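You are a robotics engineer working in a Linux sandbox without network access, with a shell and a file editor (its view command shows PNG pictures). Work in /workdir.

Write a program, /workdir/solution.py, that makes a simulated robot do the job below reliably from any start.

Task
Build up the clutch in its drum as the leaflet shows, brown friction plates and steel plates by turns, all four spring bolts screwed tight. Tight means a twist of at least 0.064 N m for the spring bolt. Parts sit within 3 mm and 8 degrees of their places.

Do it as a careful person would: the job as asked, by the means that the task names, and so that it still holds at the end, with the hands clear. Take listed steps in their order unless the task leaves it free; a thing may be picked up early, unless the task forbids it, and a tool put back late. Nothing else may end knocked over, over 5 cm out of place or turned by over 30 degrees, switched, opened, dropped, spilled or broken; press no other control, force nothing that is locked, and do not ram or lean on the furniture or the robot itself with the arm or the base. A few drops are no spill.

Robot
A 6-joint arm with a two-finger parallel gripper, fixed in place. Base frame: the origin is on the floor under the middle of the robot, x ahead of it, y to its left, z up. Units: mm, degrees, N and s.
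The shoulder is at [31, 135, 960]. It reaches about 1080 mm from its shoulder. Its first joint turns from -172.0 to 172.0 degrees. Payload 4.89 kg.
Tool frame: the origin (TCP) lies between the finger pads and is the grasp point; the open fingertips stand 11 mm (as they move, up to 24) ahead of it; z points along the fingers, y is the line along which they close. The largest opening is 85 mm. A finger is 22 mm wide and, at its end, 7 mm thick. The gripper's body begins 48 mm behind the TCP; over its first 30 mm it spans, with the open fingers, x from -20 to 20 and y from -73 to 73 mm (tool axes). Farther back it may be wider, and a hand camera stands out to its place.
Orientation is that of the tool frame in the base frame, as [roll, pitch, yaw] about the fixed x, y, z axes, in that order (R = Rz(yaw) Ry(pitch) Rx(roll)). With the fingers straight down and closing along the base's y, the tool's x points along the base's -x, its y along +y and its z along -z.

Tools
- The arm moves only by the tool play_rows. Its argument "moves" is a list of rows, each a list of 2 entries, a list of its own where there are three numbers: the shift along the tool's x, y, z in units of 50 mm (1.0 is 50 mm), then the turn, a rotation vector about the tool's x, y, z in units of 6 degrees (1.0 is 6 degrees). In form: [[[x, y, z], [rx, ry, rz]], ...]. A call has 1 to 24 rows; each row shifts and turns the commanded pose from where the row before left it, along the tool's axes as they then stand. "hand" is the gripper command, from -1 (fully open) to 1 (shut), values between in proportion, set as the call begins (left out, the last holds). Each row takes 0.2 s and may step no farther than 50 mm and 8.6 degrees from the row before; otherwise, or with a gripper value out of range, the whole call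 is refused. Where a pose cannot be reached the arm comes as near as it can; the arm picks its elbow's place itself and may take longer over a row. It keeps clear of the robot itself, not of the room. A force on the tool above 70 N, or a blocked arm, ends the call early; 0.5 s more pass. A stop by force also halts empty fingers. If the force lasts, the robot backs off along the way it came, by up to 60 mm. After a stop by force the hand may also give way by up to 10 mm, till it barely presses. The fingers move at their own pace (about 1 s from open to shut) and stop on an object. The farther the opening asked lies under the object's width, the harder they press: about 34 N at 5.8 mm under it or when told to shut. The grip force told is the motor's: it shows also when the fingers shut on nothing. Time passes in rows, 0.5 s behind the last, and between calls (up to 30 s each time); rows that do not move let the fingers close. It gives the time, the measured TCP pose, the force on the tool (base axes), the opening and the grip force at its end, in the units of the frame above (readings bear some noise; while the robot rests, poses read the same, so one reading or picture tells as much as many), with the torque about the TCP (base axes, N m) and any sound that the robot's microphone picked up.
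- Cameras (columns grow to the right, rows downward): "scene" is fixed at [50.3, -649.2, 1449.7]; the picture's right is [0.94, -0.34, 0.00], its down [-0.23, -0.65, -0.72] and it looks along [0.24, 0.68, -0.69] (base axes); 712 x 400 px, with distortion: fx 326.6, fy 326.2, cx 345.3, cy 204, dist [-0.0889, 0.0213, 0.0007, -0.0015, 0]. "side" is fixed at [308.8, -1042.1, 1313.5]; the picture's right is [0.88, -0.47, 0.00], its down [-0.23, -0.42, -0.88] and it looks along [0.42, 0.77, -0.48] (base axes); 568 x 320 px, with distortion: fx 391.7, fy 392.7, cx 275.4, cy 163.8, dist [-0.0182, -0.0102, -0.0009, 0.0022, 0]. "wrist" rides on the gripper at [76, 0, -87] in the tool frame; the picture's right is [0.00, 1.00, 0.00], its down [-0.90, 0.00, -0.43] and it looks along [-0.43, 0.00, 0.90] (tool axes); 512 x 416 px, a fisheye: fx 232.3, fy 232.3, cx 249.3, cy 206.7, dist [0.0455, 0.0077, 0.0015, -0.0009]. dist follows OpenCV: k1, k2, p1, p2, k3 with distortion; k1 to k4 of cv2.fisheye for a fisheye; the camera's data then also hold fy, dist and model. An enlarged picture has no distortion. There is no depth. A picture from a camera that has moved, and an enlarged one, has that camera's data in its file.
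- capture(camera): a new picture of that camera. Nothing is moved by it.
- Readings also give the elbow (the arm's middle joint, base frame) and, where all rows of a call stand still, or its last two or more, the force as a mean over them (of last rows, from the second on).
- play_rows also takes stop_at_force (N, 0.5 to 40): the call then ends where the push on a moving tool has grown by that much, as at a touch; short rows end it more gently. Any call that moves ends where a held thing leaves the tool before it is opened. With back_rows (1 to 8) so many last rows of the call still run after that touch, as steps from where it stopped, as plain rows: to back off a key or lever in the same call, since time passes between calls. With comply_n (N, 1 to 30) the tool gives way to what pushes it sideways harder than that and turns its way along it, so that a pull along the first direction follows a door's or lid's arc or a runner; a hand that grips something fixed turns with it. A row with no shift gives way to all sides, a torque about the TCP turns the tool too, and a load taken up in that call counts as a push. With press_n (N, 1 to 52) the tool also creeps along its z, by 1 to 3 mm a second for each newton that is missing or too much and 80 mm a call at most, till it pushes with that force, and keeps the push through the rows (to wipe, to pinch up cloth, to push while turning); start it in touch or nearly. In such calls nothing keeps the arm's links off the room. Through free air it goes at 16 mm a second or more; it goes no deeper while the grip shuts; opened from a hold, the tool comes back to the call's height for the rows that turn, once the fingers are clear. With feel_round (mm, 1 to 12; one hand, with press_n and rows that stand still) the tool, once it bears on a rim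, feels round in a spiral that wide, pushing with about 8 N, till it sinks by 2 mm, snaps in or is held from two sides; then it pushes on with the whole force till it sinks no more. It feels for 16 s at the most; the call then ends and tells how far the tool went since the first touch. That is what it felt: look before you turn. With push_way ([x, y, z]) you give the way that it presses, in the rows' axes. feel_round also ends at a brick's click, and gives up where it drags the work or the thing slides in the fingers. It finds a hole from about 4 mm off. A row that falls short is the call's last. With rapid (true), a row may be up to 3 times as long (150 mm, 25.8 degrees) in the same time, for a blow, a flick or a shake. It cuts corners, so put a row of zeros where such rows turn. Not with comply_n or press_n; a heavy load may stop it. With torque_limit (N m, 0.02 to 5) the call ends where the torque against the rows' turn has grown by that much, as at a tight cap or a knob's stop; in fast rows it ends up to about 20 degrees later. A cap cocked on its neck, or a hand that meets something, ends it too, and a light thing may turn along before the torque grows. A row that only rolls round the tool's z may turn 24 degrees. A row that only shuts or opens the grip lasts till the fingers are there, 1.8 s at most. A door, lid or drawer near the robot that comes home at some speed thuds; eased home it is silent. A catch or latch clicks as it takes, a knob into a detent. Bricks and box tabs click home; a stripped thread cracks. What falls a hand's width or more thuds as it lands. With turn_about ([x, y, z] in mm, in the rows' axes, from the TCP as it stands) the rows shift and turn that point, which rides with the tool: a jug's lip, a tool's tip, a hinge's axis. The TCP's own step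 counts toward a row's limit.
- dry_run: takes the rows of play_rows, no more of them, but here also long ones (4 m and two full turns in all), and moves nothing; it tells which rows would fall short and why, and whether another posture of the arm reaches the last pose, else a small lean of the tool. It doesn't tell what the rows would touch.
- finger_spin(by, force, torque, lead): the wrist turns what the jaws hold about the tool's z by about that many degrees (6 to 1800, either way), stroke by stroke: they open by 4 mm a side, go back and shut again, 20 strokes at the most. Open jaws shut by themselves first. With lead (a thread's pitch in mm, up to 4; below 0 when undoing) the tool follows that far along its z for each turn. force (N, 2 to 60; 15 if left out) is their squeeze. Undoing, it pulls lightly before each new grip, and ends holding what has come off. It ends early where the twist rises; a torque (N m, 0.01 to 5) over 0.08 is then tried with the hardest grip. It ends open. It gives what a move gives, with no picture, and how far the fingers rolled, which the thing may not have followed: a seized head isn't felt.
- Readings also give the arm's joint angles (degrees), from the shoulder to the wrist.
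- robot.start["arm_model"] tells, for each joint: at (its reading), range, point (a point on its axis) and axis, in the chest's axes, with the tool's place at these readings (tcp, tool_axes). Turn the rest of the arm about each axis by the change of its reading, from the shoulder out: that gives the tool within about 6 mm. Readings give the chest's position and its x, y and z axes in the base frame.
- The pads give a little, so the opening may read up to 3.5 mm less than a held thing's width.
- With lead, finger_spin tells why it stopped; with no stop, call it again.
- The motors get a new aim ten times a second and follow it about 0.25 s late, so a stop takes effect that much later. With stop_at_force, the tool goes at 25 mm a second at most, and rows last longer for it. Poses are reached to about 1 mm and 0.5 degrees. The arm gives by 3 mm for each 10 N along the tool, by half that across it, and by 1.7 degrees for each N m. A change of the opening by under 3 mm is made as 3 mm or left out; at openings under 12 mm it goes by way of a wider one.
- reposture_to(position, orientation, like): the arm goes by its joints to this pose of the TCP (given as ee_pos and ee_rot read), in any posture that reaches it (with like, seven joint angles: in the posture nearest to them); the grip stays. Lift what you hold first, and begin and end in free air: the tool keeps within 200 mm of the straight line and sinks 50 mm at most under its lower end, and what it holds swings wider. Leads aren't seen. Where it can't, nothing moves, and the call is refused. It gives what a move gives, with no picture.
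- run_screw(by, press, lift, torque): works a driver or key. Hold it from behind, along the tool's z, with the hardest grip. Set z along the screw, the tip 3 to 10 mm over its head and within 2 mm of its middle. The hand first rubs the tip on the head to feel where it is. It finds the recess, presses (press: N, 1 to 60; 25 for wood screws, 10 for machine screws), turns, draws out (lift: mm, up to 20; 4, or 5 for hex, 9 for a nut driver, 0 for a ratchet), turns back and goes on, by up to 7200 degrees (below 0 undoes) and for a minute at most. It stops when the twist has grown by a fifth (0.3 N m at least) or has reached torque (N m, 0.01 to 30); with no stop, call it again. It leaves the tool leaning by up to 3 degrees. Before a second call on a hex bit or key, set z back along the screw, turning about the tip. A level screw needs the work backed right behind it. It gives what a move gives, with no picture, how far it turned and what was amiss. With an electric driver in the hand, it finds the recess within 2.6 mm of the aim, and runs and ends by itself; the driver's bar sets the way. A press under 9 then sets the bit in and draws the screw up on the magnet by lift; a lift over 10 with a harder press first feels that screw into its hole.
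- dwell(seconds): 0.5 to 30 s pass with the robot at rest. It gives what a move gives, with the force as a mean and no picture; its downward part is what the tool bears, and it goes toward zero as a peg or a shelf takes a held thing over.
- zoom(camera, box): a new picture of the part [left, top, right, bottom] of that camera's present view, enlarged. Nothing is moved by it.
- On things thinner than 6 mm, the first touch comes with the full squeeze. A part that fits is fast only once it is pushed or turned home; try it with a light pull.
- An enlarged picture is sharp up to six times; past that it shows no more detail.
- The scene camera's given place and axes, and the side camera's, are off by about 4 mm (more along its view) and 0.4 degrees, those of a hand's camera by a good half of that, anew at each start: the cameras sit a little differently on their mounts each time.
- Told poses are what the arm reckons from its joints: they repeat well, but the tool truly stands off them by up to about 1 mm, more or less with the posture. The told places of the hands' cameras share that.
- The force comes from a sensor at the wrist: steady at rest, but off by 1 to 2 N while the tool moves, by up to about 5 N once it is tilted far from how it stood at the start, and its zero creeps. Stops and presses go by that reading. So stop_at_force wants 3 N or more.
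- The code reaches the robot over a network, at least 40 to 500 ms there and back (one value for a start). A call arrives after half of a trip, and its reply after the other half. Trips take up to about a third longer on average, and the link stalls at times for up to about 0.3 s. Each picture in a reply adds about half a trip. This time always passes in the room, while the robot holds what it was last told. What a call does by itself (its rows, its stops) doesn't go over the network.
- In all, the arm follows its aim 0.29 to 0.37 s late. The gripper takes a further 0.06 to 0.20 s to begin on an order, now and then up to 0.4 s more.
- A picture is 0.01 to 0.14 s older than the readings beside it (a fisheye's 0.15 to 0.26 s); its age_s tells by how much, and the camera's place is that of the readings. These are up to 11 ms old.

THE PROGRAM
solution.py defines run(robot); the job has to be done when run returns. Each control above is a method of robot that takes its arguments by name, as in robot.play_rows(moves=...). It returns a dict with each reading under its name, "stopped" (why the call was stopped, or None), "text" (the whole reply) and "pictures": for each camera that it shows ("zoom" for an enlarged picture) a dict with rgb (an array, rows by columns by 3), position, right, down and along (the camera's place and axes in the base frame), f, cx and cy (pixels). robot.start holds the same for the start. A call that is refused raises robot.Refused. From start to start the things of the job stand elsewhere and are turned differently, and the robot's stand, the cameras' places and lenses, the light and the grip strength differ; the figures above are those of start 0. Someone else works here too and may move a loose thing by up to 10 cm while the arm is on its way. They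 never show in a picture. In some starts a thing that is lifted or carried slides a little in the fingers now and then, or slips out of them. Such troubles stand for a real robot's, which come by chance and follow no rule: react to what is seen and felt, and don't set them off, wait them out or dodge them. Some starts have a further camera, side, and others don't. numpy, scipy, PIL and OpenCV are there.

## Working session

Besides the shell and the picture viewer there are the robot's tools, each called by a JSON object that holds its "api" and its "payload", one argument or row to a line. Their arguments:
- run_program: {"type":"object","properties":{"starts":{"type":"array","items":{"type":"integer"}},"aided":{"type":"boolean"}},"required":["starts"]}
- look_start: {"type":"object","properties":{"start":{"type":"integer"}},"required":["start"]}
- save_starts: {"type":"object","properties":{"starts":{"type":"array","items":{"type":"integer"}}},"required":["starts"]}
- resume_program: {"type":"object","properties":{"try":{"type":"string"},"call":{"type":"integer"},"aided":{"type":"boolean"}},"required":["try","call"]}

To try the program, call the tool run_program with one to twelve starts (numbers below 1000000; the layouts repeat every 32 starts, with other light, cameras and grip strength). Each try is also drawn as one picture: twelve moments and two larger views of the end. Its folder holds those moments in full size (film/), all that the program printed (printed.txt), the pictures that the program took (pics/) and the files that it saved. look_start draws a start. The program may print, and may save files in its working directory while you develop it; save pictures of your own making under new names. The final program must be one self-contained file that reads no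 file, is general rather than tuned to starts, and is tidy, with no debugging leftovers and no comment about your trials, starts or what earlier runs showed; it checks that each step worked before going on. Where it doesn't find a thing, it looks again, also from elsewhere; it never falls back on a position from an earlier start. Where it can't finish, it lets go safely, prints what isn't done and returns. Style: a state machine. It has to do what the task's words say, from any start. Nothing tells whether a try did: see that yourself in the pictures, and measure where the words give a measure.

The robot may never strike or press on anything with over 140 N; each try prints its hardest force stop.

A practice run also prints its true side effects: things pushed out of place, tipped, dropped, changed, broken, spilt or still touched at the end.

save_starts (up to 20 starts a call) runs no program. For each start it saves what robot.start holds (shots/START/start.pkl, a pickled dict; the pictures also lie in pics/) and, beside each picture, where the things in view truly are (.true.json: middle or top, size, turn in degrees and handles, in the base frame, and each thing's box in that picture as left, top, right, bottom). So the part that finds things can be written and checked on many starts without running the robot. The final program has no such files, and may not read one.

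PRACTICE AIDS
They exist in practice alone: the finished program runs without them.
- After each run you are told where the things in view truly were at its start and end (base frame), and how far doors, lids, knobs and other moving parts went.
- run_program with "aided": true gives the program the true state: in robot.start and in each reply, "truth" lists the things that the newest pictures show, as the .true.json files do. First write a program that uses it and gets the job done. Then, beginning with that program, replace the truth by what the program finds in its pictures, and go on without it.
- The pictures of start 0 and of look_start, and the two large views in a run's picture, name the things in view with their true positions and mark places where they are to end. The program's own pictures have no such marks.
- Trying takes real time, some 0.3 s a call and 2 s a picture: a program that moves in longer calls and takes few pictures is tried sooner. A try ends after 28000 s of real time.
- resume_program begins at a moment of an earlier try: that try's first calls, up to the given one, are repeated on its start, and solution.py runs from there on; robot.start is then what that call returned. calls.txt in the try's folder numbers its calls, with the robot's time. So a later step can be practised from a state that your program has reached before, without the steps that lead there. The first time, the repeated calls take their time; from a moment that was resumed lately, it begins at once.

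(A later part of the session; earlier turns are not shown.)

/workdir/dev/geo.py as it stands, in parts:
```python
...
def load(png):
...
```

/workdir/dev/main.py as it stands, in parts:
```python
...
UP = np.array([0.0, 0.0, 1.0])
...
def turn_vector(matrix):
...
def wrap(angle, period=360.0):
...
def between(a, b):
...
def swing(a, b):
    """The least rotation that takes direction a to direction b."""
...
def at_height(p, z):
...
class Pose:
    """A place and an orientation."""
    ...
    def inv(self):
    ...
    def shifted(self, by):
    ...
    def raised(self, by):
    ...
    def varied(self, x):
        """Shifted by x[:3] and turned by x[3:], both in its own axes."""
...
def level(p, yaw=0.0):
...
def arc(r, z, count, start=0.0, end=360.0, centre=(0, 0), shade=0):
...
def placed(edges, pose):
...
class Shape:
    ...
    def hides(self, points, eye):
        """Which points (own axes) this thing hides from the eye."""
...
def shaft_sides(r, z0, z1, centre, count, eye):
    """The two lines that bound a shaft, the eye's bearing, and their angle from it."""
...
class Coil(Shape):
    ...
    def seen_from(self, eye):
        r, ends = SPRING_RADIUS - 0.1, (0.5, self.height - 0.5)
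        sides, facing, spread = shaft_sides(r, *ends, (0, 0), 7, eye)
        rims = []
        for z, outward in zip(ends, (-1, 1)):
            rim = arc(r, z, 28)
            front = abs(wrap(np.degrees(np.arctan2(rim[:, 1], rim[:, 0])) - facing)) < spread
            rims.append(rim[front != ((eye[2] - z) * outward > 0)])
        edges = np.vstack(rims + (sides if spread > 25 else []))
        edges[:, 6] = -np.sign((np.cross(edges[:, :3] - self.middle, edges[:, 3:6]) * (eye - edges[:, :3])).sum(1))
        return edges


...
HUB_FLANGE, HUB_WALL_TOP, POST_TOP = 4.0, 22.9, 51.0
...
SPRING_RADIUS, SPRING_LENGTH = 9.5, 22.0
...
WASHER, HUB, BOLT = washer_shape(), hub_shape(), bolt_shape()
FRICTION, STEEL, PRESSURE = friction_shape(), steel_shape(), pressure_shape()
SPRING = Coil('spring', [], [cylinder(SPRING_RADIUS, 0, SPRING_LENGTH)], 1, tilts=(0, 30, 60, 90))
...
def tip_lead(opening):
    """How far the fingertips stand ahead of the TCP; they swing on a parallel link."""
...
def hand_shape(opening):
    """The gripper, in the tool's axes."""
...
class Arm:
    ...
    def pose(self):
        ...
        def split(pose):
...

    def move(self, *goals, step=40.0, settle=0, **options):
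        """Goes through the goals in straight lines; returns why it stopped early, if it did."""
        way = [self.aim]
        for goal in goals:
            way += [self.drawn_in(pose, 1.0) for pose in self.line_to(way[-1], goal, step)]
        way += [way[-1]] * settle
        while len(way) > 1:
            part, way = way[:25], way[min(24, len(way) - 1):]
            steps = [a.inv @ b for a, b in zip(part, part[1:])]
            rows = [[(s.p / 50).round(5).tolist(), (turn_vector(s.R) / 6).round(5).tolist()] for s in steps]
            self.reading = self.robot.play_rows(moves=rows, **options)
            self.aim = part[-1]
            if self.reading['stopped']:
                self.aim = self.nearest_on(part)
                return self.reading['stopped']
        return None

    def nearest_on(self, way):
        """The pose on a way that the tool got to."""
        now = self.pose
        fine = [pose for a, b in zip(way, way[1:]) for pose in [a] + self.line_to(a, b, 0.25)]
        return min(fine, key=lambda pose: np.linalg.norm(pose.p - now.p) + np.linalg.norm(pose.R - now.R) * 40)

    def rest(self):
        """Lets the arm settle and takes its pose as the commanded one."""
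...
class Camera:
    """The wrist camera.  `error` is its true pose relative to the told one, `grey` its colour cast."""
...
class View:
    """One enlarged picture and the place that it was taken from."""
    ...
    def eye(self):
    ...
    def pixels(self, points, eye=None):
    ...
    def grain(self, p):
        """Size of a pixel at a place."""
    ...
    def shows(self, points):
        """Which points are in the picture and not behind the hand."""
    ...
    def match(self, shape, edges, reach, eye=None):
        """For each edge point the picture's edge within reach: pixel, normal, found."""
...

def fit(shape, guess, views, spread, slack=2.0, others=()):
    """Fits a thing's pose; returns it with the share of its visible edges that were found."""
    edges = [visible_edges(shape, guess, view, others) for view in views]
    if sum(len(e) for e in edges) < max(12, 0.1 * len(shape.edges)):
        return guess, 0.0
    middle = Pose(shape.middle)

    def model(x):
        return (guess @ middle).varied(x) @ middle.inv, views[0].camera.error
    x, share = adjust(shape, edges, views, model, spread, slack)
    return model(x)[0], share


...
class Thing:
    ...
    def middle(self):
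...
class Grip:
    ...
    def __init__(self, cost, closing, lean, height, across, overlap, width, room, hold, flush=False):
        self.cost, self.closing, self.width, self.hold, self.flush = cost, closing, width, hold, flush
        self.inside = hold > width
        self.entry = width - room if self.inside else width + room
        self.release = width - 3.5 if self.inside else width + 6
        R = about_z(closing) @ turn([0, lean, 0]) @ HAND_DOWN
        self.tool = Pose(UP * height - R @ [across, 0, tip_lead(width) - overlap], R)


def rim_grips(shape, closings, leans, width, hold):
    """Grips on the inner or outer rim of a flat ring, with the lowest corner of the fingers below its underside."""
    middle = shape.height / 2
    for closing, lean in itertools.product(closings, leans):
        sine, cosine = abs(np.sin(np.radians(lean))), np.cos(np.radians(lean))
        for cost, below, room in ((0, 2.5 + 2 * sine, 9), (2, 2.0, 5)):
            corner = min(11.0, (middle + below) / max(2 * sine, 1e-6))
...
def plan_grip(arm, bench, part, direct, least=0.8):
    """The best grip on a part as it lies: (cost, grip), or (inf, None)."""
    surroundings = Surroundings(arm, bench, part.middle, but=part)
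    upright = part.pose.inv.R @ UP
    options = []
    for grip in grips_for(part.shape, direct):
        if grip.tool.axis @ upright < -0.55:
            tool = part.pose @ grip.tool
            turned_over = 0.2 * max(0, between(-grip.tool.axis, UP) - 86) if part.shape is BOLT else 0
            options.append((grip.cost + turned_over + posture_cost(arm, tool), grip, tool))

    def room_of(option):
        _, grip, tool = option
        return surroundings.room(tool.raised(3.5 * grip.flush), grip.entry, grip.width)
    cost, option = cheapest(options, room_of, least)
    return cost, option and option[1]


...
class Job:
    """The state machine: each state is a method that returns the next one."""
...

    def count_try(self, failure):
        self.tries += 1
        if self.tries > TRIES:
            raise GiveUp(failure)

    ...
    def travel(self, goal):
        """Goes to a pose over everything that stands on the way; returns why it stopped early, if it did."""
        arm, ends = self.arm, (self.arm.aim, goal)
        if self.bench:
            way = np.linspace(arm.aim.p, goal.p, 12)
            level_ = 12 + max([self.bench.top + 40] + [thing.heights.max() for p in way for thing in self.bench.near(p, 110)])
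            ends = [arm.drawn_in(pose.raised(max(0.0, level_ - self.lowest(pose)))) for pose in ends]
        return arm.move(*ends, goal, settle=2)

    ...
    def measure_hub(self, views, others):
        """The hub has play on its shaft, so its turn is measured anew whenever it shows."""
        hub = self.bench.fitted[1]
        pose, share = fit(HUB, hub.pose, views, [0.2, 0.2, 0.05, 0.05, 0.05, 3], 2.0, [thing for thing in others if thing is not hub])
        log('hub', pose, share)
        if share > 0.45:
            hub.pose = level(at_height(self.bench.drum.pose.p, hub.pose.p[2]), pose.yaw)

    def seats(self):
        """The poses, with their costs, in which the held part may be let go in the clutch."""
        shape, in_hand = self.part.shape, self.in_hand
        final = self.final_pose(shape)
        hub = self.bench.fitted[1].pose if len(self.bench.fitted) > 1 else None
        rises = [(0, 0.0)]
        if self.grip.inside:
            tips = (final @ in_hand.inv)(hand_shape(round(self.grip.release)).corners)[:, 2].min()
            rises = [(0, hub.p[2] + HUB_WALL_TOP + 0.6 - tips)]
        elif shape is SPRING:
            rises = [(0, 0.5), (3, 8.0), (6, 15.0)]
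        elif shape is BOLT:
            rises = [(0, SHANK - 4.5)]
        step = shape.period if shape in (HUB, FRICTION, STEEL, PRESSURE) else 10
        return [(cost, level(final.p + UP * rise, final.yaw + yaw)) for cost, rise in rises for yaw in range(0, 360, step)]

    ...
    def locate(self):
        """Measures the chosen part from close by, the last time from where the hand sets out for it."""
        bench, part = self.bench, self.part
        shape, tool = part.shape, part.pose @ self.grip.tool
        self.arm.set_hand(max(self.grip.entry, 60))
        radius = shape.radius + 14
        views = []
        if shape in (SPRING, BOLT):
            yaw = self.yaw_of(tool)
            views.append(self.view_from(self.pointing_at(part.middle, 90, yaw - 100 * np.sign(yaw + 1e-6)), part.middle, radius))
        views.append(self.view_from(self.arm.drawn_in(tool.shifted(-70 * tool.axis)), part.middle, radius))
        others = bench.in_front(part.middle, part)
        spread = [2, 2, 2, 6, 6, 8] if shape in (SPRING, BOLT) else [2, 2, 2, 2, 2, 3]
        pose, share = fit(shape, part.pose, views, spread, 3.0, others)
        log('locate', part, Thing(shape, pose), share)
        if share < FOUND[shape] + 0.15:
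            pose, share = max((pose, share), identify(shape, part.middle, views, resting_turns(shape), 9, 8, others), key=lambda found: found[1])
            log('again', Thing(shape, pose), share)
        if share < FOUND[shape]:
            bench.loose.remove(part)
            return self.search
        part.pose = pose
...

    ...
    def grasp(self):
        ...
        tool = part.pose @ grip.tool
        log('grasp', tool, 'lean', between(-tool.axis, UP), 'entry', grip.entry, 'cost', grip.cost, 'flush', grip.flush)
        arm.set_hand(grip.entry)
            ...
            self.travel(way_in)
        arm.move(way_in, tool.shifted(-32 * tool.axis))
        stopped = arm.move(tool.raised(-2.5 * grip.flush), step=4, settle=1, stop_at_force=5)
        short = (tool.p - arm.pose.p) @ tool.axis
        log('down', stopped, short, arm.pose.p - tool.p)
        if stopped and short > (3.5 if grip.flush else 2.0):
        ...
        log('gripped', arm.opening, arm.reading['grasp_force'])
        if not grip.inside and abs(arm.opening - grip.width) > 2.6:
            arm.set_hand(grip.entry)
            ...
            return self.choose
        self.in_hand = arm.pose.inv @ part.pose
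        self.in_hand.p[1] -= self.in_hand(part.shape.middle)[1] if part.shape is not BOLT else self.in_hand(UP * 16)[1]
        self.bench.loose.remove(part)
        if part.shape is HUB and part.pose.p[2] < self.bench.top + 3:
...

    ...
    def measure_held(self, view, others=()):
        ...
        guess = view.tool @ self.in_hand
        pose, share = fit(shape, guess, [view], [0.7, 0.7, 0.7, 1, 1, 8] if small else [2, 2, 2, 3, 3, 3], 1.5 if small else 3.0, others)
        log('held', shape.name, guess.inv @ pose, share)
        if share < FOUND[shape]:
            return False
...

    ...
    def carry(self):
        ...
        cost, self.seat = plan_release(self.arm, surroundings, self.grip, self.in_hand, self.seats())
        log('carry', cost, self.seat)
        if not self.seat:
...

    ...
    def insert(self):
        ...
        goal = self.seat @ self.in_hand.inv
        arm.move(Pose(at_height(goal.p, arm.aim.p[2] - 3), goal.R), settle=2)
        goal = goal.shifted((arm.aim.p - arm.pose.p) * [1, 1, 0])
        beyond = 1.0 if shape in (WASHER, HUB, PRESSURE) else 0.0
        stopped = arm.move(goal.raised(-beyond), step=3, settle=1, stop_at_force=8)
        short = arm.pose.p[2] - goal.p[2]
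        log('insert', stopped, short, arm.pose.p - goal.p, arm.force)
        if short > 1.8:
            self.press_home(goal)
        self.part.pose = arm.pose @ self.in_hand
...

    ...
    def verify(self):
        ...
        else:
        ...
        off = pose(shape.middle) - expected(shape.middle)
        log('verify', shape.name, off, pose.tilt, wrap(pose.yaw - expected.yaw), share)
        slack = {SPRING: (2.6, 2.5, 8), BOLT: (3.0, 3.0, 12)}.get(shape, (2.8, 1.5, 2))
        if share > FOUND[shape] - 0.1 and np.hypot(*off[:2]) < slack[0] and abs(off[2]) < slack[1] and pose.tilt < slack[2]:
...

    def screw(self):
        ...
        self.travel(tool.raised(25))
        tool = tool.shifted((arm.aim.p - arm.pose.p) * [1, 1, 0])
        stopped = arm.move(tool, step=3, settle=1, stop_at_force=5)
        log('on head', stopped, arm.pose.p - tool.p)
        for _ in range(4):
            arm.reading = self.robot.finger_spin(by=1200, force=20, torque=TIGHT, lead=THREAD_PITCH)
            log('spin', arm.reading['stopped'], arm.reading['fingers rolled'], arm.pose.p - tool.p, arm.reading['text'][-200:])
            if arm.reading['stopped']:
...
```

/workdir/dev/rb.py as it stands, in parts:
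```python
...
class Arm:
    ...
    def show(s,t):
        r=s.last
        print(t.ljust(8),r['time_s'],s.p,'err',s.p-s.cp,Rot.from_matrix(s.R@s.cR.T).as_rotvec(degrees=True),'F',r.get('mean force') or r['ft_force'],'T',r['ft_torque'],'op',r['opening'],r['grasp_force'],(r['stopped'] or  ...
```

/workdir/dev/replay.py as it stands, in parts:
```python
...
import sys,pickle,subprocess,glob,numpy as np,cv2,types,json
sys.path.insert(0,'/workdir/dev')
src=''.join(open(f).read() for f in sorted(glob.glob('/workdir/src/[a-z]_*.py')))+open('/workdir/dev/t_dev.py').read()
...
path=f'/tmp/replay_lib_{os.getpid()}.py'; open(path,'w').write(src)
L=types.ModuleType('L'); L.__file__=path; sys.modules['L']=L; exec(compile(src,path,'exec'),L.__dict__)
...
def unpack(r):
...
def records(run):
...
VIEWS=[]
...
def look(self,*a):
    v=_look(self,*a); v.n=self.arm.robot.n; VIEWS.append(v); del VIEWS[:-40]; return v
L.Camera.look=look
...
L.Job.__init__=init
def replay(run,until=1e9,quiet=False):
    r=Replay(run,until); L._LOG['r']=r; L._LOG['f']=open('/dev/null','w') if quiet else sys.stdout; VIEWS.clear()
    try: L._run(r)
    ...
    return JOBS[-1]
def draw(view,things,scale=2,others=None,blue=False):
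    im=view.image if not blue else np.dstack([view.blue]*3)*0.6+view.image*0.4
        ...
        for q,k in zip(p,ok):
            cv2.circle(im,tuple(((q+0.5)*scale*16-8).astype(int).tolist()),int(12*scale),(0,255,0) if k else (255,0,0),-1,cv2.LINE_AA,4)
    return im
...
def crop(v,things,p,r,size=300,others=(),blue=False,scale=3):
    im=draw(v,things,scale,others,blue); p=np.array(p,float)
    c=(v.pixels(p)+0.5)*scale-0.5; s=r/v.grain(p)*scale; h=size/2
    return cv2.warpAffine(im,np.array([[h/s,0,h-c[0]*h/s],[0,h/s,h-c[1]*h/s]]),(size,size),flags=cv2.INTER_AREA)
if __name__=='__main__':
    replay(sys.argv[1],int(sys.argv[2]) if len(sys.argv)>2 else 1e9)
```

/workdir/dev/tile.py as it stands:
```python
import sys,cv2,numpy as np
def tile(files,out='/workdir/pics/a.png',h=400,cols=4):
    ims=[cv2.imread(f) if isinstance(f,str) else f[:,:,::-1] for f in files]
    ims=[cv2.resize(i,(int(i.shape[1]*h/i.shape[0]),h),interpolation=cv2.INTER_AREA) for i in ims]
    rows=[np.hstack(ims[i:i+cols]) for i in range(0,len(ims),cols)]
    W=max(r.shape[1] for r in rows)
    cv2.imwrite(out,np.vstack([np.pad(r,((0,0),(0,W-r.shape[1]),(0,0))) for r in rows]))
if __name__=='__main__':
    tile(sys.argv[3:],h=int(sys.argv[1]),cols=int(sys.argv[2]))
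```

View /workdir/pics/a.png

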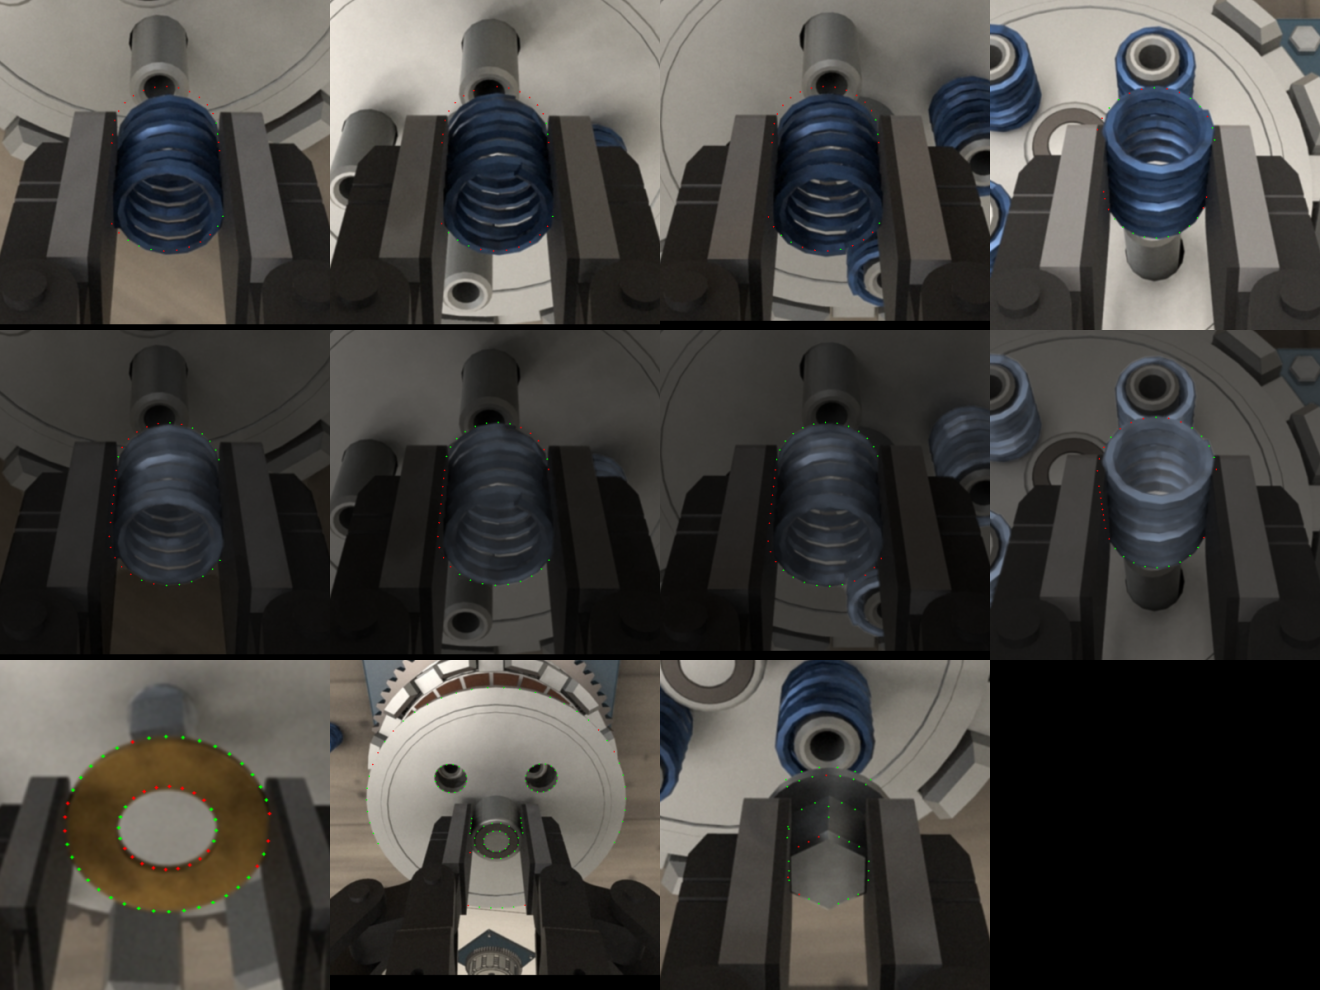

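```bash
cd /workdir; cat > dev/t_dev.py <<'E'


# ======== development trailer ========
import os, pickle, time, sys, io, base64, traceback

def _fmt(x):
    if isinstance(x, Thing): return f'<{x.shape.name.split()[0]} {_fmt(x.middle)} y{x.pose.yaw:.0f} t{x.pose.tilt:.1f}>'
    if isinstance(x, Pose): return f'P{_fmt(x.p)}{_fmt(turn_vector(x.R))}'
    if isinstance(x, np.ndarray): return '[' + ' '.join(f'{v:.1f}' for v in x.ravel()) + ']'
    if isinstance(x, (float, np.floating)): return f'{x:.2f}'
    if isinstance(x, (list, tuple)): return '(' + ', '.join(_fmt(v) for v in x) + ')'
    if isinstance(x, Shape): return x.name.split()[0]
    x = str(x)
    return 'PUSH' if 'as much as was asked' in x else 'TWIST' if 'twist at the wrist rose' in x else x

_LOG = {'f': None, 'r': None, 'e': None, 'depth': 0}

def log(*items):
    r = _LOG['r']
    print(f'#{r.n} t{r.t:.0f}' if r else '', *[_fmt(i) for i in items], file=_LOG['f'], flush=True)

class Recorder:
    def __init__(s, robot):
        s.robot, s.start, s.Refused, s.n, s.t = robot, robot.start, robot.Refused, 0, 0
        s.f = open('record.pkl', 'wb'); pickle.dump(s.pack(robot.start), s.f)
    @staticmethod
    def pack(r):
        r = dict(r)
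        if r.get('pictures'):
            r['pictures'] = {k: {**v, 'rgb': cv2.imencode('.png', v['rgb'])[1]} for k, v in r['pictures'].items()}
        return r
    def __getattr__(s, name):
        def call(**kw):
            s.n += 1
            try: r = getattr(s.robot, name)(**kw)
            except s.Refused as e:
                pickle.dump((name, kw, str(e)), s.f); s.f.flush(); raise
            s.t = r.get('time_s', s.t)
            pickle.dump((name, kw, s.pack(r)), s.f); s.f.flush()
            if r.get('stopped') and not {'stop_at_force', 'torque', 'feel_round'} & set(kw): log('STOPPED', r['stopped'][:110])
            if 'sound' in r and r['sound']: log('SOUND', r['sound'])
            return r
        return call

_G = globals()

def freeze(x):
    names = {id(v): k for k, v in _G.items() if isinstance(v, Shape) or (isinstance(v, type) and v.__module__ == _G['__name__'])}
    class P(pickle.Pickler):
        def persistent_id(s, o):
            if o is _LOG['r'] and o is not None: return 'robot'
            if isinstance(o, View): return ('view', o.n, o.opening, o.centre.tolist())
            if isinstance(o, Shape) and o.name == 'hand': return 'CAMERA_HOUSING'
            return names.get(id(o))
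    f = io.BytesIO(); P(f).dump(x); return f.getvalue()

def thaw(b, robot=None, view=None):
    class U(pickle.Unpickler):
        def persistent_load(s, k): return robot if k == 'robot' else (view and view(*k[1:])) if isinstance(k, tuple) else _G[k]
    return U(io.BytesIO(b)).load()

def _event(kind, name, x):
    if _LOG['e']:
        pickle.dump((kind, name, _LOG['r'].n, freeze(x)), _LOG['e']); _LOG['e'].flush()

_look = Camera.look
def _looked(self, *a):
    v = _look(self, *a); v.n = self.arm.robot.n; v.opening = self.arm.opening; return v
Camera.look = _looked

def _traced(f):
    def g(*a, **k):
        _LOG['depth'] += 1
        try: out = f(*a, **k)
        finally: _LOG['depth'] -= 1
        if not _LOG['depth']: _event(f.__name__, sys._getframe(1).f_code.co_name, (a, k, out))
        return out
    return g
fit, identify = _traced(fit), _traced(identify)

def _state(f):
    def g(self):
        _event('state', f.__name__, self)
        return f(self)
    g.__name__ = f.__name__
    return g
for _n in ('find_drum survey choose locate search grasp dropped put_aside carry align insert verify screw finish take_out settle inspect tighten').split():
    if hasattr(Job, _n): setattr(Job, _n, _state(getattr(Job, _n)))

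_run = run
_RESUME = None

def run(robot):
    _LOG['f'] = open('log.txt', 'w'); _LOG['r'] = Recorder(robot); _LOG['e'] = open('events.pkl', 'wb')
    try:
        if _RESUME:
            job = thaw(base64.b64decode(_RESUME[1]), _LOG['r'])
            job.work(getattr(job, _RESUME[0]))
        else:
            _run(_LOG['r'])
    except Exception:
        log(traceback.format_exc()); print(traceback.format_exc()[-400:])
    log('cpu', time.process_time())
E
cat >> dev/replay.py <<'E'
E
python3 - <<'E'
p='/workdir/dev/replay.py'; s=open(p).read()
s=s.replace("    v=_look(self,*a); v.n=self.arm.robot.n; VIEWS","    v=_look(self,*a); VIEWS")
s=s.replace("def replay(run,until=1e9,quiet=False):\n","def replay(run,until=1e9,quiet=False,events=False):\n    L._LOG['e']=open(f'/workdir/runs/{run}/events.pkl','wb') if events else None\n")
s=s.replace("if __name__=='__main__':",'''class Run:
    """the events of a try: .ev is a list of (kind, name, call, frozen)"""
    def __init__(s,run):
        s.name=run; s.rec=records(run); s.ev=[]; f=open(f'/workdir/runs/{run}/events.pkl','rb')
        while True:
            try: s.ev.append(pickle.load(f))
            except (EOFError,pickle.UnpicklingError): break
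        s.camera=L.thaw([e for e in s.ev if e[0]=='state'][-1][3]).camera
    def view(s,n,opening=None,centre=(0,0,0)):
        r=unpack(s.rec[n][2])
        v=L.View(r['pictures']['zoom'],s.camera,r['opening'] if opening is None else opening,centre); v.n=n; v.opening=opening; return v
    def thaw(s,e,views=True): return L.thaw(e[3],None,s.view if views else None)
    def job(s,call,name=None):
        e=[e for e in s.ev if e[0]=='state' and e[2]<=call and name in (None,e[1])][-1]
        return s.thaw(e)
    def fits(s,shape=None,where=None,calls=None):
        for e in s.ev:
            if e[0]!='state' and (where is None or e[1] in where) and (calls is None or e[2] in calls) and (shape is None or s.thaw(e,False)[0][0] is shape):
                a,k,out=s.thaw(e); yield types.SimpleNamespace(kind=e[0],where=e[1],n=e[2],shape=a[0],guess=a[1],views=a[2],args=a,kw=k,pose=out[0],share=out[1],others=k.get('others',a[-1] if isinstance(a[-1],(list,tuple)) and len(a)>5 else ()))
if __name__=='__main__':''')
open(p,'w').write(s)
E
cat > /tmp/h.py <<'E'
import sys; sys.path.insert(0,'/workdir/dev')
from replay import *
replay('013_start3',quiet=True,events=True)
R=Run('013_start3')
ims=[]
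for f in R.fits(L.SPRING,('locate','verify')):
    for v in f.views: ims.append(crop(v,[L.Thing(f.shape,f.pose)],f.pose(f.shape.middle),19,400,f.others,False,3))
tile(ims,h=260,cols=6)
E
time python3 /tmp/h.py
```

```text
The clutch is built up and its four bolts are tight.
real	1m46.254s
user	1m55.274s
sys	0m0.472s
```

View /workdir/pics/a.png

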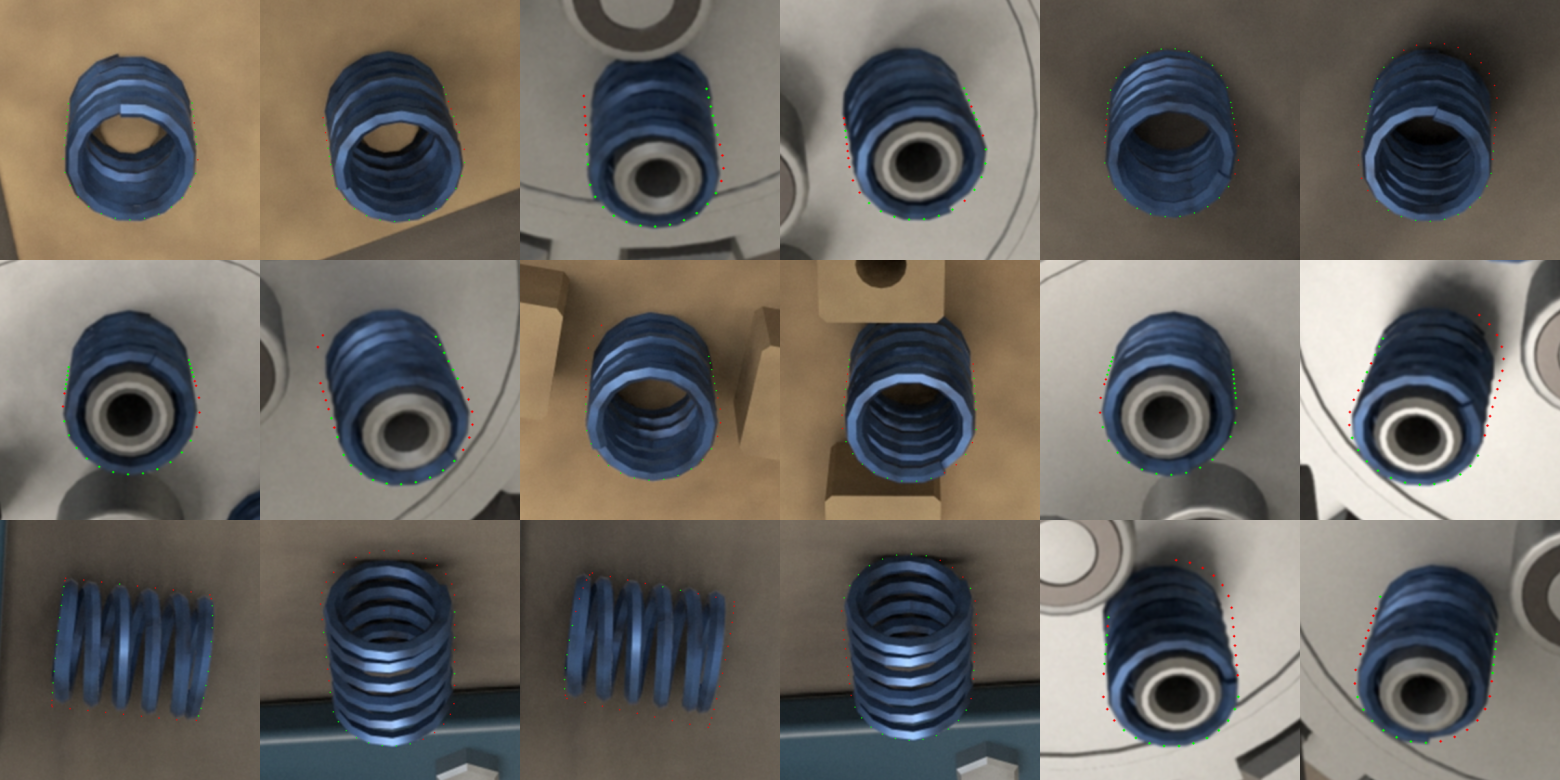

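```bash
cd /workdir; cat > /tmp/h.py <<'E'
import sys; sys.path.insert(0,'/workdir/dev')
from replay import *
from scipy.optimize import least_squares
R=Run('013_start3')
def edges(r,ends,eye):
    sides,facing,spread=L.shaft_sides(r,*ends,(0,0),9,eye); rims=[]
    for z,outward in zip(ends,(-1,1)):
        rim=L.arc(r,z,36); front=abs(L.wrap(np.degrees(np.arctan2(rim[:,1],rim[:,0]))-facing))<spread
        rims.append(rim[front!=((eye[2]-z)*outward>0)])
    e=np.vstack(rims+sides); kind=np.r_[[0]*len(rims[0]),[1]*len(rims[1]),[2]*18]
    e[:,6]=-np.sign((np.cross(e[:,:3]-[0,0,11],e[:,3:6])*(eye-e[:,:3])).sum(1))
    return e,kind
for f in R.fits(L.SPRING,('locate','verify')):
    if f.pose.tilt>30 : continue
    m=f.pose(f.shape.middle); z=809.7 if f.where=='verify' else 748.7 if m[2]>755 else 739.7
    x=np.array([m[0],m[1],9.3,0.7,21.3])
    for it in range(4):
        data=[]
        for v in f.views:
            P=L.level([x[0],x[1],z]); e,k=edges(x[2],x[3:],P.inv(v.eye.p))
            ok=v.shows(P(e[:,:3]))
            for s,p in f.others: ok&=~s.hides(p.inv(P(e[:,:3])+[0,0,0.5]),p.inv(v.eye.p))
            px,n,fd=v.match(L.SPRING,L.placed(e,P),1.3/v.grain(m)); data.append((v,e,k,px,n,fd&ok))
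        x0=x.copy()
        def res(x):
            out=[]
            for v,e,k,px,n,ok in data:
                q=e[:,:3].copy(); q[:,:2]*=x[2]/x0[2]; q[k==0,2]=x[3]; q[k==1,2]=x[4]
                out.append((((v.pixels(q+[x[0],x[1],z])-px)*n).sum(1)*v.grain(m))[ok])
            return np.concatenate(out)
        s=least_squares(res,x,loss='soft_l1',f_scale=0.2); x=s.x
    print(f.where,x.round(2),(x[:2]-m[:2]).round(2),np.median(abs(s.fun)).round(2),len(s.fun))
E
python3 /tmp/h.py
```

```text
locate [ 748.23 -132.02    9.08    1.28   20.36] [0.04 0.05] 0.06 108
verify [ 8.9098e+02 -4.7690e+01  8.9200e+00  7.4000e-01  2.0750e+01] [-0.2   0.29] 0.1 103
locate [ 867.48 -181.52    9.03    1.43   21.18] [-0.18 -0.18] 0.06 108
verify [ 8.527e+02 -4.654e+01  8.850e+00  6.100e-01  2.116e+01] [-0.34  0.2 ] 0.09 108
locate [ 662.37 -155.47    9.02    1.57   21.06] [-0.02  0.22] 0.09 101
verify [ 8.5252e+02 -8.3120e+01  8.8000e+00  4.7000e-01  2.1530e+01] [-0.39 -0.1 ] 0.09 107
verify [889.47 -83.93   8.78   0.96  21.83] [-0.49  0.04] 0.1 108
```

```bash
cd /workdir; cat > /tmp/h.py <<'E'
import sys; sys.path.insert(0,'/workdir/dev')
from replay import *
R=Run('013_start3')
sp=[(i,k,r) for i,(n,k,r) in enumerate(R.rec[1:],1) if n=='finger_spin']
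print(sp[2][2]['text']); print([k for k in sp[2][2] if k not in R.rec[0]]); print(sp[1][2]['text'][:300])
for i,k,r in sp: print(i,{a:r[a] for a in r if a not in R.rec[0] and a not in('text','stopped')},r['ft_torque'],r['opening'])
for i,(n,k,r) in enumerate(R.rec[1:],1):
    if n=='play_rows' and 'feel_round' in k: print(i,r['text'][:330].replace('\n',' | '))
E
python3 /tmp/h.py; grep " down stop" runs/013_start3/log.txt | sed 's/stopped in row.*tool got/PUSH/'
```

```text
time_s: 1067.4
ee_pos: [888.9, -47.9, 861.1]
ee_rot: [179.1, 0.2, 169.8]
ft_force: [-0.4, -0.1, 1.3]
mean force: [-0.56, 0.18, 0.85]
ft_torque: [0.02, -0.04, 0.0]
opening: 18.9
grasp_force: 0.0
joint angles: [-12.9, 53.5, 0.0, 52.7, 106.4, 89.1, -2.6]
elbow: [395.0, -69.0, 1213.0]
chest position: [-0.2, -0.0, 960.0]
chest axes: [[1.0, 0.0, 0.0], [0.0, 1.0, 0.0], [0.0, 0.0, 1.0]]
fingers rolled: 182.0
strokes: 4
stopped: the twist at the wrist rose to the torque asked for
['mean force', 'fingers rolled', 'strokes']
time_s: 1034.4
ee_pos: [888.8, -47.9, 861.3]
ee_rot: [-179.1, -0.4, 11.9]
ft_force: [-0.9, -0.4, 0.8]
mean force: [-0.91, -0.19, 0.36]
ft_torque: [0.06, -0.11, 0.0]
opening: 18.9
grasp_force: 0.1
joint angles: [-12.9, 53.6, 0.0, 52.6, 106.2, 89.0, 155.2]
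elbow: [395.0, -70.0, 1211.8]
chest position:
409 {'mean force': [-0.49, -0.11, 0.69], 'fingers rolled': 1060.0, 'strokes': 7} [0.02, -0.05, -0.01] 18.9
410 {'mean force': [-0.91, -0.19, 0.36], 'fingers rolled': 900.0, 'strokes': 6} [0.06, -0.11, 0.0] 18.9
411 {'mean force': [-0.56, 0.18, 0.85], 'fingers rolled': 182.0, 'strokes': 4} [0.02, -0.04, 0.0] 18.9
443 {'mean force': [-0.59, -0.2, 0.53], 'fingers rolled': 1060.0, 'strokes': 7} [0.07, -0.06, -0.01] 18.9
444 {'mean force': [-0.33, -0.61, 0.67], 'fingers rolled': 900.0, 'strokes': 6} [0.05, -0.11, -0.01] 18.9
445 {'mean force': [-0.31, -0.46, 0.59], 'fingers rolled': 181.0, 'strokes': 4} [0.06, -0.07, -0.01] 18.9
477 {'mean force': [-0.34, -0.65, 0.44], 'fingers rolled': 1050.0, 'strokes': 7} [0.14, -0.07, -0.02] 18.9
478 {'mean force': [-0.26, -1.22, 0.43], 'fingers rolled': 1080.0, 'strokes': 7} [0.13, -0.03, -0.01] 18.9
479 {'mean force': [-0.87, -0.89, 0.5], 'fingers rolled': 19.0, 'strokes': 2} [0.1, -0.15, -0.01] 18.9
512 {'mean force': [-0.5, -0.68, 0.62], 'fingers rolled': 1060.0, 'strokes': 7} [0.12, -0.09, 0.0] 18.9
513 {'mean force': [-0.32, -0.75, 0.75], 'fingers rolled': 900.0, 'strokes': 6} [0.09, -0.07, 0.01] 18.9
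514 {'mean force': [-0.36, -0.72, 0.47], 'fingers rolled': 181.0, 'strokes': 4} [0.12, -0.03, 0.02] 18.9
47 time_s: 113.9 | ee_pos: [873.3, -64.9, 803.4] | ee_rot: [-179.9, -2.3, 169.0] | ft_force: [-1.4, -1.1, 1.7] | mean force: [-0.75, 0.87, 8.24] | ft_torque: [0.01, 0.0, 0.02] | opening: 37.2 | grasp_force: 20.1 | joint angles: [-14.0, 55.9, 0.0, 56.4, 110.0, 90.2, -2.9] | elbow: [403.0, -78.0, 1198.1] | joints allow a turn about the tool's z of: [170
194 time_s: 429.0 | ee_pos: [867.4, -68.1, 818.4] | ee_rot: [178.9, -0.7, 158.4] | ft_force: [-2.3, -1.9, 9.0] | mean force: [-1.1, -1.65, 8.31] | ft_torque: [0.1, -0.12, 0.0] | opening: 76.0 | grasp_force: 6.5 | joint angles: [-14.7, 53.2, 0.0, 59.9, 112.5, 88.8, 6.9] | elbow: [391.1, -80.0, 1214.9] | joints allow a turn about the tool's z of: [160.0,
303 time_s: 654.9 | ee_pos: [889.6, -47.9, 842.0] | ee_rot: [-179.9, -1.7, -140.3] | ft_force: [-0.7, -0.2, 2.8] | mean force: [-0.53, 0.18, 5.93] | ft_torque: [0.03, -0.02, 0.0] | opening: 17.7 | grasp_force: 19.8 | joint angles: [-12.2, 55.6, 0.0, 51.5, 106.0, 91.4, -51.9] | elbow: [403.9, -66.9, 1200.0] | joints allow a turn about the tool's z of: [
327 time_s: 718.8 | ee_pos: [852.4, -48.0, 840.2] | ee_rot: [179.6, -0.3, 139.8] | ft_force: [-0.5, -0.3, 1.6] | mean force: [-0.21, 0.15, 6.71] | ft_torque: [0.03, -0.02, 0.0] | opening: 17.7 | grasp_force: 19.9 | joint angles: [-13.3, 49.3, 0.0, 63.9, 113.2, 89.5, 26.9] | elbow: [374.9, -67.1, 1236.8] | joints allow a turn about the tool's z of: [140
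350 time_s: 779.2 | ee_pos: [852.2, -82.8, 841.8] | ee_rot: [-179.5, -0.6, -150.2] | ft_force: [-1.2, -0.3, 2.0] | mean force: [-1.4, -0.33, 6.14] | ft_torque: [0.07, -0.1, 0.01] | opening: 17.7 | grasp_force: 20.6 | joint angles: [-15.4, 49.7, 0.0, 63.0, 112.6, 90.8, -45.2] | elbow: [374.1, -78.9, 1235.0] | joints allow a turn about the tool's z of: [
375 time_s: 839.4 | ee_pos: [889.6, -102.2, 846.7] | ee_rot: [-180.0, -57.3, 90.6] | ft_force: [1.2, -0.3, -0.4] | mean force: [1.49, -0.68, 5.41] | ft_torque: [0.11, 0.1, 0.29] | opening: 17.7 | grasp_force: 19.8 | joint angles: [-28.9, 73.2, 0.0, 23.4, 59.2, 42.9, 43.8] | elbow: [420.0, -189.9, 1082.9] | joints allow a turn about the tool's z of: [13
#81 t180 down PUSH 1.62 [0.89 1.23 1.62]
#138 t297 down PUSH -0.11 [2.51 1.10 -0.10]
#187 t399 down PUSH 0.11 [0.20 -0.39 0.11]
```

```bash
cd /workdir; python3 - <<'E'
def sub(p,pairs):
    s=open(p).read()
    for a,b in pairs:
        assert s.count(a)==1,(p,a,s.count(a))
        s=s.replace(a,b)
    open(p,'w').write(s)
sub('src/a_geometry.py',[("from scipy.optimize import least_squares\n","")])
sub('src/b_shapes.py',[("r, ends = SPRING_RADIUS - 0.1, (0.5, self.height - 0.5)","r, ends = SPRING_RADIUS - 0.5, (1.0, self.height - 0.9)")])
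sub('src/c_arm.py',[('''    def move(self, *goals, step=40.0, settle=0, **options):
        """Goes through the goals in straight lines; returns why it stopped early, if it did."""
''','''    def move(self, *goals, step=40.0, settle=False, **options):
        """Goes through the goals in straight lines; returns why it stopped early, if it did.

        Rows are relative, so small errors add up; they are dropped wherever the arm may settle in free air.
        """
'''),
("        way += [way[-1]] * settle\n","        way += [way[-1]] * 2 * settle\n"),
('''                return self.reading['stopped']
        return None
''','''                return self.reading['stopped']
        if settle:
            self.aim = self.pose
        return None

    def feel_to(self, goal, back, force):
        """Comes to a goal from the direction `back`, settling once on the way; tells whether it met something."""
        return bool(self.move(goal.shifted(back), step=4, settle=True, stop_at_force=force)
                    or self.move(goal, goal, step=3, stop_at_force=force))
''')])
sub('src/d_vision.py',[('''def fit(shape, guess, views, spread, slack=2.0, others=()):
    """Fits a thing's pose; returns it with the share of its visible edges that were found."""
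''','''def fit(shape, guess, views, spread, slack=2.0, others=(), axes=None):
    """Fits a thing's pose; returns it with the share of its visible edges that were found.

    `spread` tells how far it may be shifted and turned from the guess, in its own axes or the given ones.
    """
'''),
('''    middle = Pose(shape.middle)

    def model(x):
        return (guess @ middle).varied(x) @ middle.inv, views[0].camera.error
''','''    middle = Pose(guess(shape.middle), guess.R if axes is None else axes)
    from_middle = middle.inv @ guess

    def model(x):
        return middle.varied(x) @ from_middle, views[0].camera.error
''')])
sub('src/g_job.py',[
("return arm.move(*ends, goal, settle=2)","return arm.move(*ends, goal, settle=True)"),
('''        rises = [(0, 0.0)]
        if self.grip.inside:
            tips = (final @ in_hand.inv)(hand_shape(round(self.grip.release)).corners)[:, 2].min()
            rises = [(0, hub.p[2] + HUB_WALL_TOP + 0.6 - tips)]
''','''        tips = (final @ in_hand.inv)(hand_shape(round(self.grip.width - 3.5)).corners)[:, 2].min()
        rises = [(0, 0.0)]
        if self.grip.inside:
            rises = [(0, hub.p[2] + HUB_WALL_TOP + 0.6 - tips)]
        elif shape is WASHER:
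            rises = [(0, max(0.0, final.p[2] + 0.8 - tips))]
        elif shape is PRESSURE:
            rises = [(0, 0.0), (25, 18.0)]
'''),
('''        arm.move(way_in, tool.shifted(-32 * tool.axis))
        stopped = arm.move(tool.raised(-2.5 * grip.flush), step=4, settle=1, stop_at_force=5)
''','''        arm.move(way_in, tool.shifted(-36 * tool.axis), settle=True)
        stopped = arm.feel_to(tool.raised(-2.5 * grip.flush), -18 * tool.axis, 5)
'''),
("if not grip.inside and abs(arm.opening - grip.width) > 2.6:","if not grip.inside and not -4.5 < arm.opening - grip.width < 2.5:"),
('''        self.in_hand = arm.pose.inv @ part.pose
        self.in_hand.p[1] -= self.in_hand(part.shape.middle)[1] if part.shape is not BOLT else self.in_hand(UP * 16)[1]
''','''        self.in_hand = grip.centred(arm.pose.inv @ part.pose)
'''),
('''        pose, share = fit(shape, guess, [view], [0.7, 0.7, 0.7, 1, 1, 8] if small else [2, 2, 2, 3, 3, 3], 1.5 if small else 3.0, others)
        log('held', shape.name, guess.inv @ pose, share)
''','''        spread = [0.7, 0.15, 0.7, 0.5, 2, 6 if shape is BOLT else 0.5] if small else [2, 1, 2, 2, 3, 3]
        pose, share = fit(shape, guess, [view], spread, 1.5 if small else 3.0, others, view.tool.R)
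        log('held', shape, (pose(shape.middle) - guess(shape.middle)) @ view.tool.R, turn_vector(pose.R @ guess.R.T) @ view.tool.R, share)
'''),
('''        arm.move(Pose(at_height(goal.p, arm.aim.p[2] - 3), goal.R), settle=2)
        goal = goal.shifted((arm.aim.p - arm.pose.p) * [1, 1, 0])
        beyond = 1.0 if shape in (WASHER, HUB, PRESSURE) else 0.0
        stopped = arm.move(goal.raised(-beyond), step=3, settle=1, stop_at_force=8)
''','''        stopped = arm.feel_to(goal.raised(-1.0 * (shape in (HUB, PRESSURE))), UP * (arm.aim.p[2] - goal.p[2] - 6), 8)
'''),
("        if short > 1.8:\n","        if stopped and short > 1.8:\n"),
("slack = {SPRING: (2.6, 2.5, 8), BOLT: (3.0, 3.0, 12)}","slack = {WASHER: (2.8, 4.5, 10), SPRING: (2.6, 2.5, 8), BOLT: (3.0, 3.5, 12)}"),
('''        tool = tool.shifted((arm.aim.p - arm.pose.p) * [1, 1, 0])
        stopped = arm.move(tool, step=3, settle=1, stop_at_force=5)
''','''        stopped = arm.feel_to(tool, UP * 12, 5)
'''),
("arm.pose.p - tool.p, arm.reading['text'][-200:])","arm.pose.p - tool.p)"),
('''def run(robot):
    job = Job(robot)
    state = job.find_drum
    while state:
        state = state()
''','''def run(robot):
    job = Job(robot)
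    job.work(job.find_drum)
'''),
('''    def count_try(self, failure):
''','''    def work(self, state):
        while state:
            state = state()

    def count_try(self, failure):
'''),
("        log('grasp', tool, 'lean', between(-tool.axis, UP), 'entry', grip.entry, 'cost', grip.cost, 'flush', grip.flush)","        log('grasp', 'lean', between(-tool.axis, UP), 'entry', grip.entry, 'cost', cost_of(grip), 'flush' * grip.flush)".replace('cost_of(grip)','grip.cost')),
("        log('locate', part, Thing(shape, pose), share)","        log('locate', Thing(shape, pose), pose(shape.middle) - part.middle, share)"),
("        log('carry', cost, self.seat)","        log('carry', cost, self.seat and self.seat.p)"),
("        log('hub', pose, share)","        log('hub', pose.yaw, share)"),
("log('verify', shape.name,","log('verify', shape,"),
])
sub('src/f_grips.py',[('''        self.tool = Pose(UP * height - R @ [across, 0, tip_lead(width) - overlap], R)
''','''        self.tool = Pose(UP * height - R @ [across, 0, tip_lead(width) - overlap], R)

    def centred(self, pose):
        """A part's pose in the tool's axes once the fingers have brought it between them."""
        planned = self.tool.inv
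        pinch = self.tool([0, 0, tip_lead(self.width) - 3])
        R = pose.R if self.width > 30 else swing(pose.R @ self.tool.R[:, 1], [0.0, 1.0, 0.0]) @ pose.R
        return Pose(pose(pinch) * [1, 0, 1] - R @ pinch, R)
'''.replace("        planned = self.tool.inv\n",""))])
E
cat > dev/t_quick.py <<'E'

_ga = Recorder.__getattr__
def _short(s, name):
    call = _ga(s, name)
    if name != 'finger_spin': return call
    def spin(**kw):
        r = dict(call(**{**kw, 'by': 150})); r['stopped'] = 'the twist at the wrist rose'; return r
    return spin
Recorder.__getattr__ = _short
E
cat > dev/build.sh <<'E'
#!/bin/bash
# builds main.py (the program) and solution.py (the program plus optional development trailers)
cd /workdir
cat src/[a-z]_*.py > dev/main.py
cp dev/main.py solution.py
for t in "$@"; do cat dev/$t >> solution.py; done
python3 -c "import ast;ast.parse(open('/workdir/solution.py').read())"
E
cat > dev/lg.sh <<'E'
#!/bin/bash
# lg.sh run [from call] [to call] [grep -v pattern]
awk -v a=${2:-0} -v b=${3:-99999} '{n=substr($1,2)+0; if (substr($1,1,1)!="#" || (n>=a && n<=b)) print}' /workdir/runs/$1/log.txt | grep -v "${4:-identify}" | sed 's/ t[0-9]* / /' | cut -c1-170
E
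chmod +x dev/*.sh; dev/build.sh t_dev.py t_quick.py; python3 - <<'E'
import sys; sys.path.insert(0,'/workdir/dev')
from replay import *
R=Run('013_start3')
for f in R.fits(L.SPRING,('locate','verify','measure_held')):
    if f.kind!='fit': continue
    if f.where=='measure_held': p,s=L.fit(L.SPRING,f.guess,f.views,[0.7,0.15,0.7,0.5,2,0.5],1.5,f.others,f.views[0].tool.R); d=(p(L.SPRING.middle)-f.guess(L.SPRING.middle))@f.views[0].tool.R
    else: p,s=L.fit(*f.args); d=p(L.SPRING.middle)
    print(f.where,d.round(1),round(p.tilt,1),round(s,2))
E
```

```text
locate [ 748.2 -132.1  759.3] 0.2 1.0
measure_held [-0.8  0.3 -0.5] 0.4 0.6
verify [891.  -47.7 820.3] 1.0 0.97
locate [ 867.5 -181.5  750.8] 0.4 0.99
measure_held [-0.8  0.2 -0.5] 1.0 0.63
verify [852.7 -46.5 820.5] 0.5 0.98
locate [ 662.4 -155.5  759.8] 0.7 1.0
measure_held [-0.5  0.1 -0.8] 1.1 0.55
verify [852.5 -83.1 820.7] 0.2 0.98
locate [770.1  -4.4 749.1] 94.5 0.82
measure_held [0.2 0.1 0. ] 4.1 0.5
verify [889.5 -83.9 821. ] 0.7 0.96
```

```bash
cd /workdir; sed -i 's/int(12\*scale),(0,255,0)/int(12*scale*dot),(0,255,0)/; s/def draw(view,things,scale=2,others=None,blue=False):/def draw(view,things,scale=2,others=None,blue=False,dot=1):/; s/im=draw(v,things,scale,others,blue); p=np.array(p,float)/p=np.array(p,float); im=draw(v,things,scale,others,blue,max(0.6,2.2*2*r\/v.grain(p)\/size))/' dev/replay.py; cat > /tmp/h.py <<'E'
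import sys; sys.path.insert(0,'/workdir/dev')
from replay import *
R=Run('013_start3'); ims=[]; ims2=[]
last=None
for f in R.fits(L.SPRING,('locate','measure_held')):
    if f.kind!='fit': continue
    if f.where=='locate':
        d=L.fit(*f.args)[0](L.SPRING.middle)-f.pose(L.SPRING.middle); print(d.round(2)); continue
    v=f.views[0]
    p,s=L.fit(L.SPRING,f.guess,f.views,[0.7,0.15,0.7,0.5,2,0.5],1.5,f.others,v.tool.R)
    ims.append(crop(v,[L.Thing(L.SPRING,p)],p(L.SPRING.middle),19,380,f.others,False,3))
    v.image=np.dstack([v.blue*3+60]*3); ims2.append(crop(v,[],p(L.SPRING.middle),19,380,f.others,False,3))
tile(ims+ims2,h=380,cols=4)
E
python3 /tmp/h.py
```

```text
[-0.03 -0.02  1.51]
[-0.16 -0.19  0.98]
[-0.02  0.23  1.17]
[ 0.07 -0.12  0.7 ]
```

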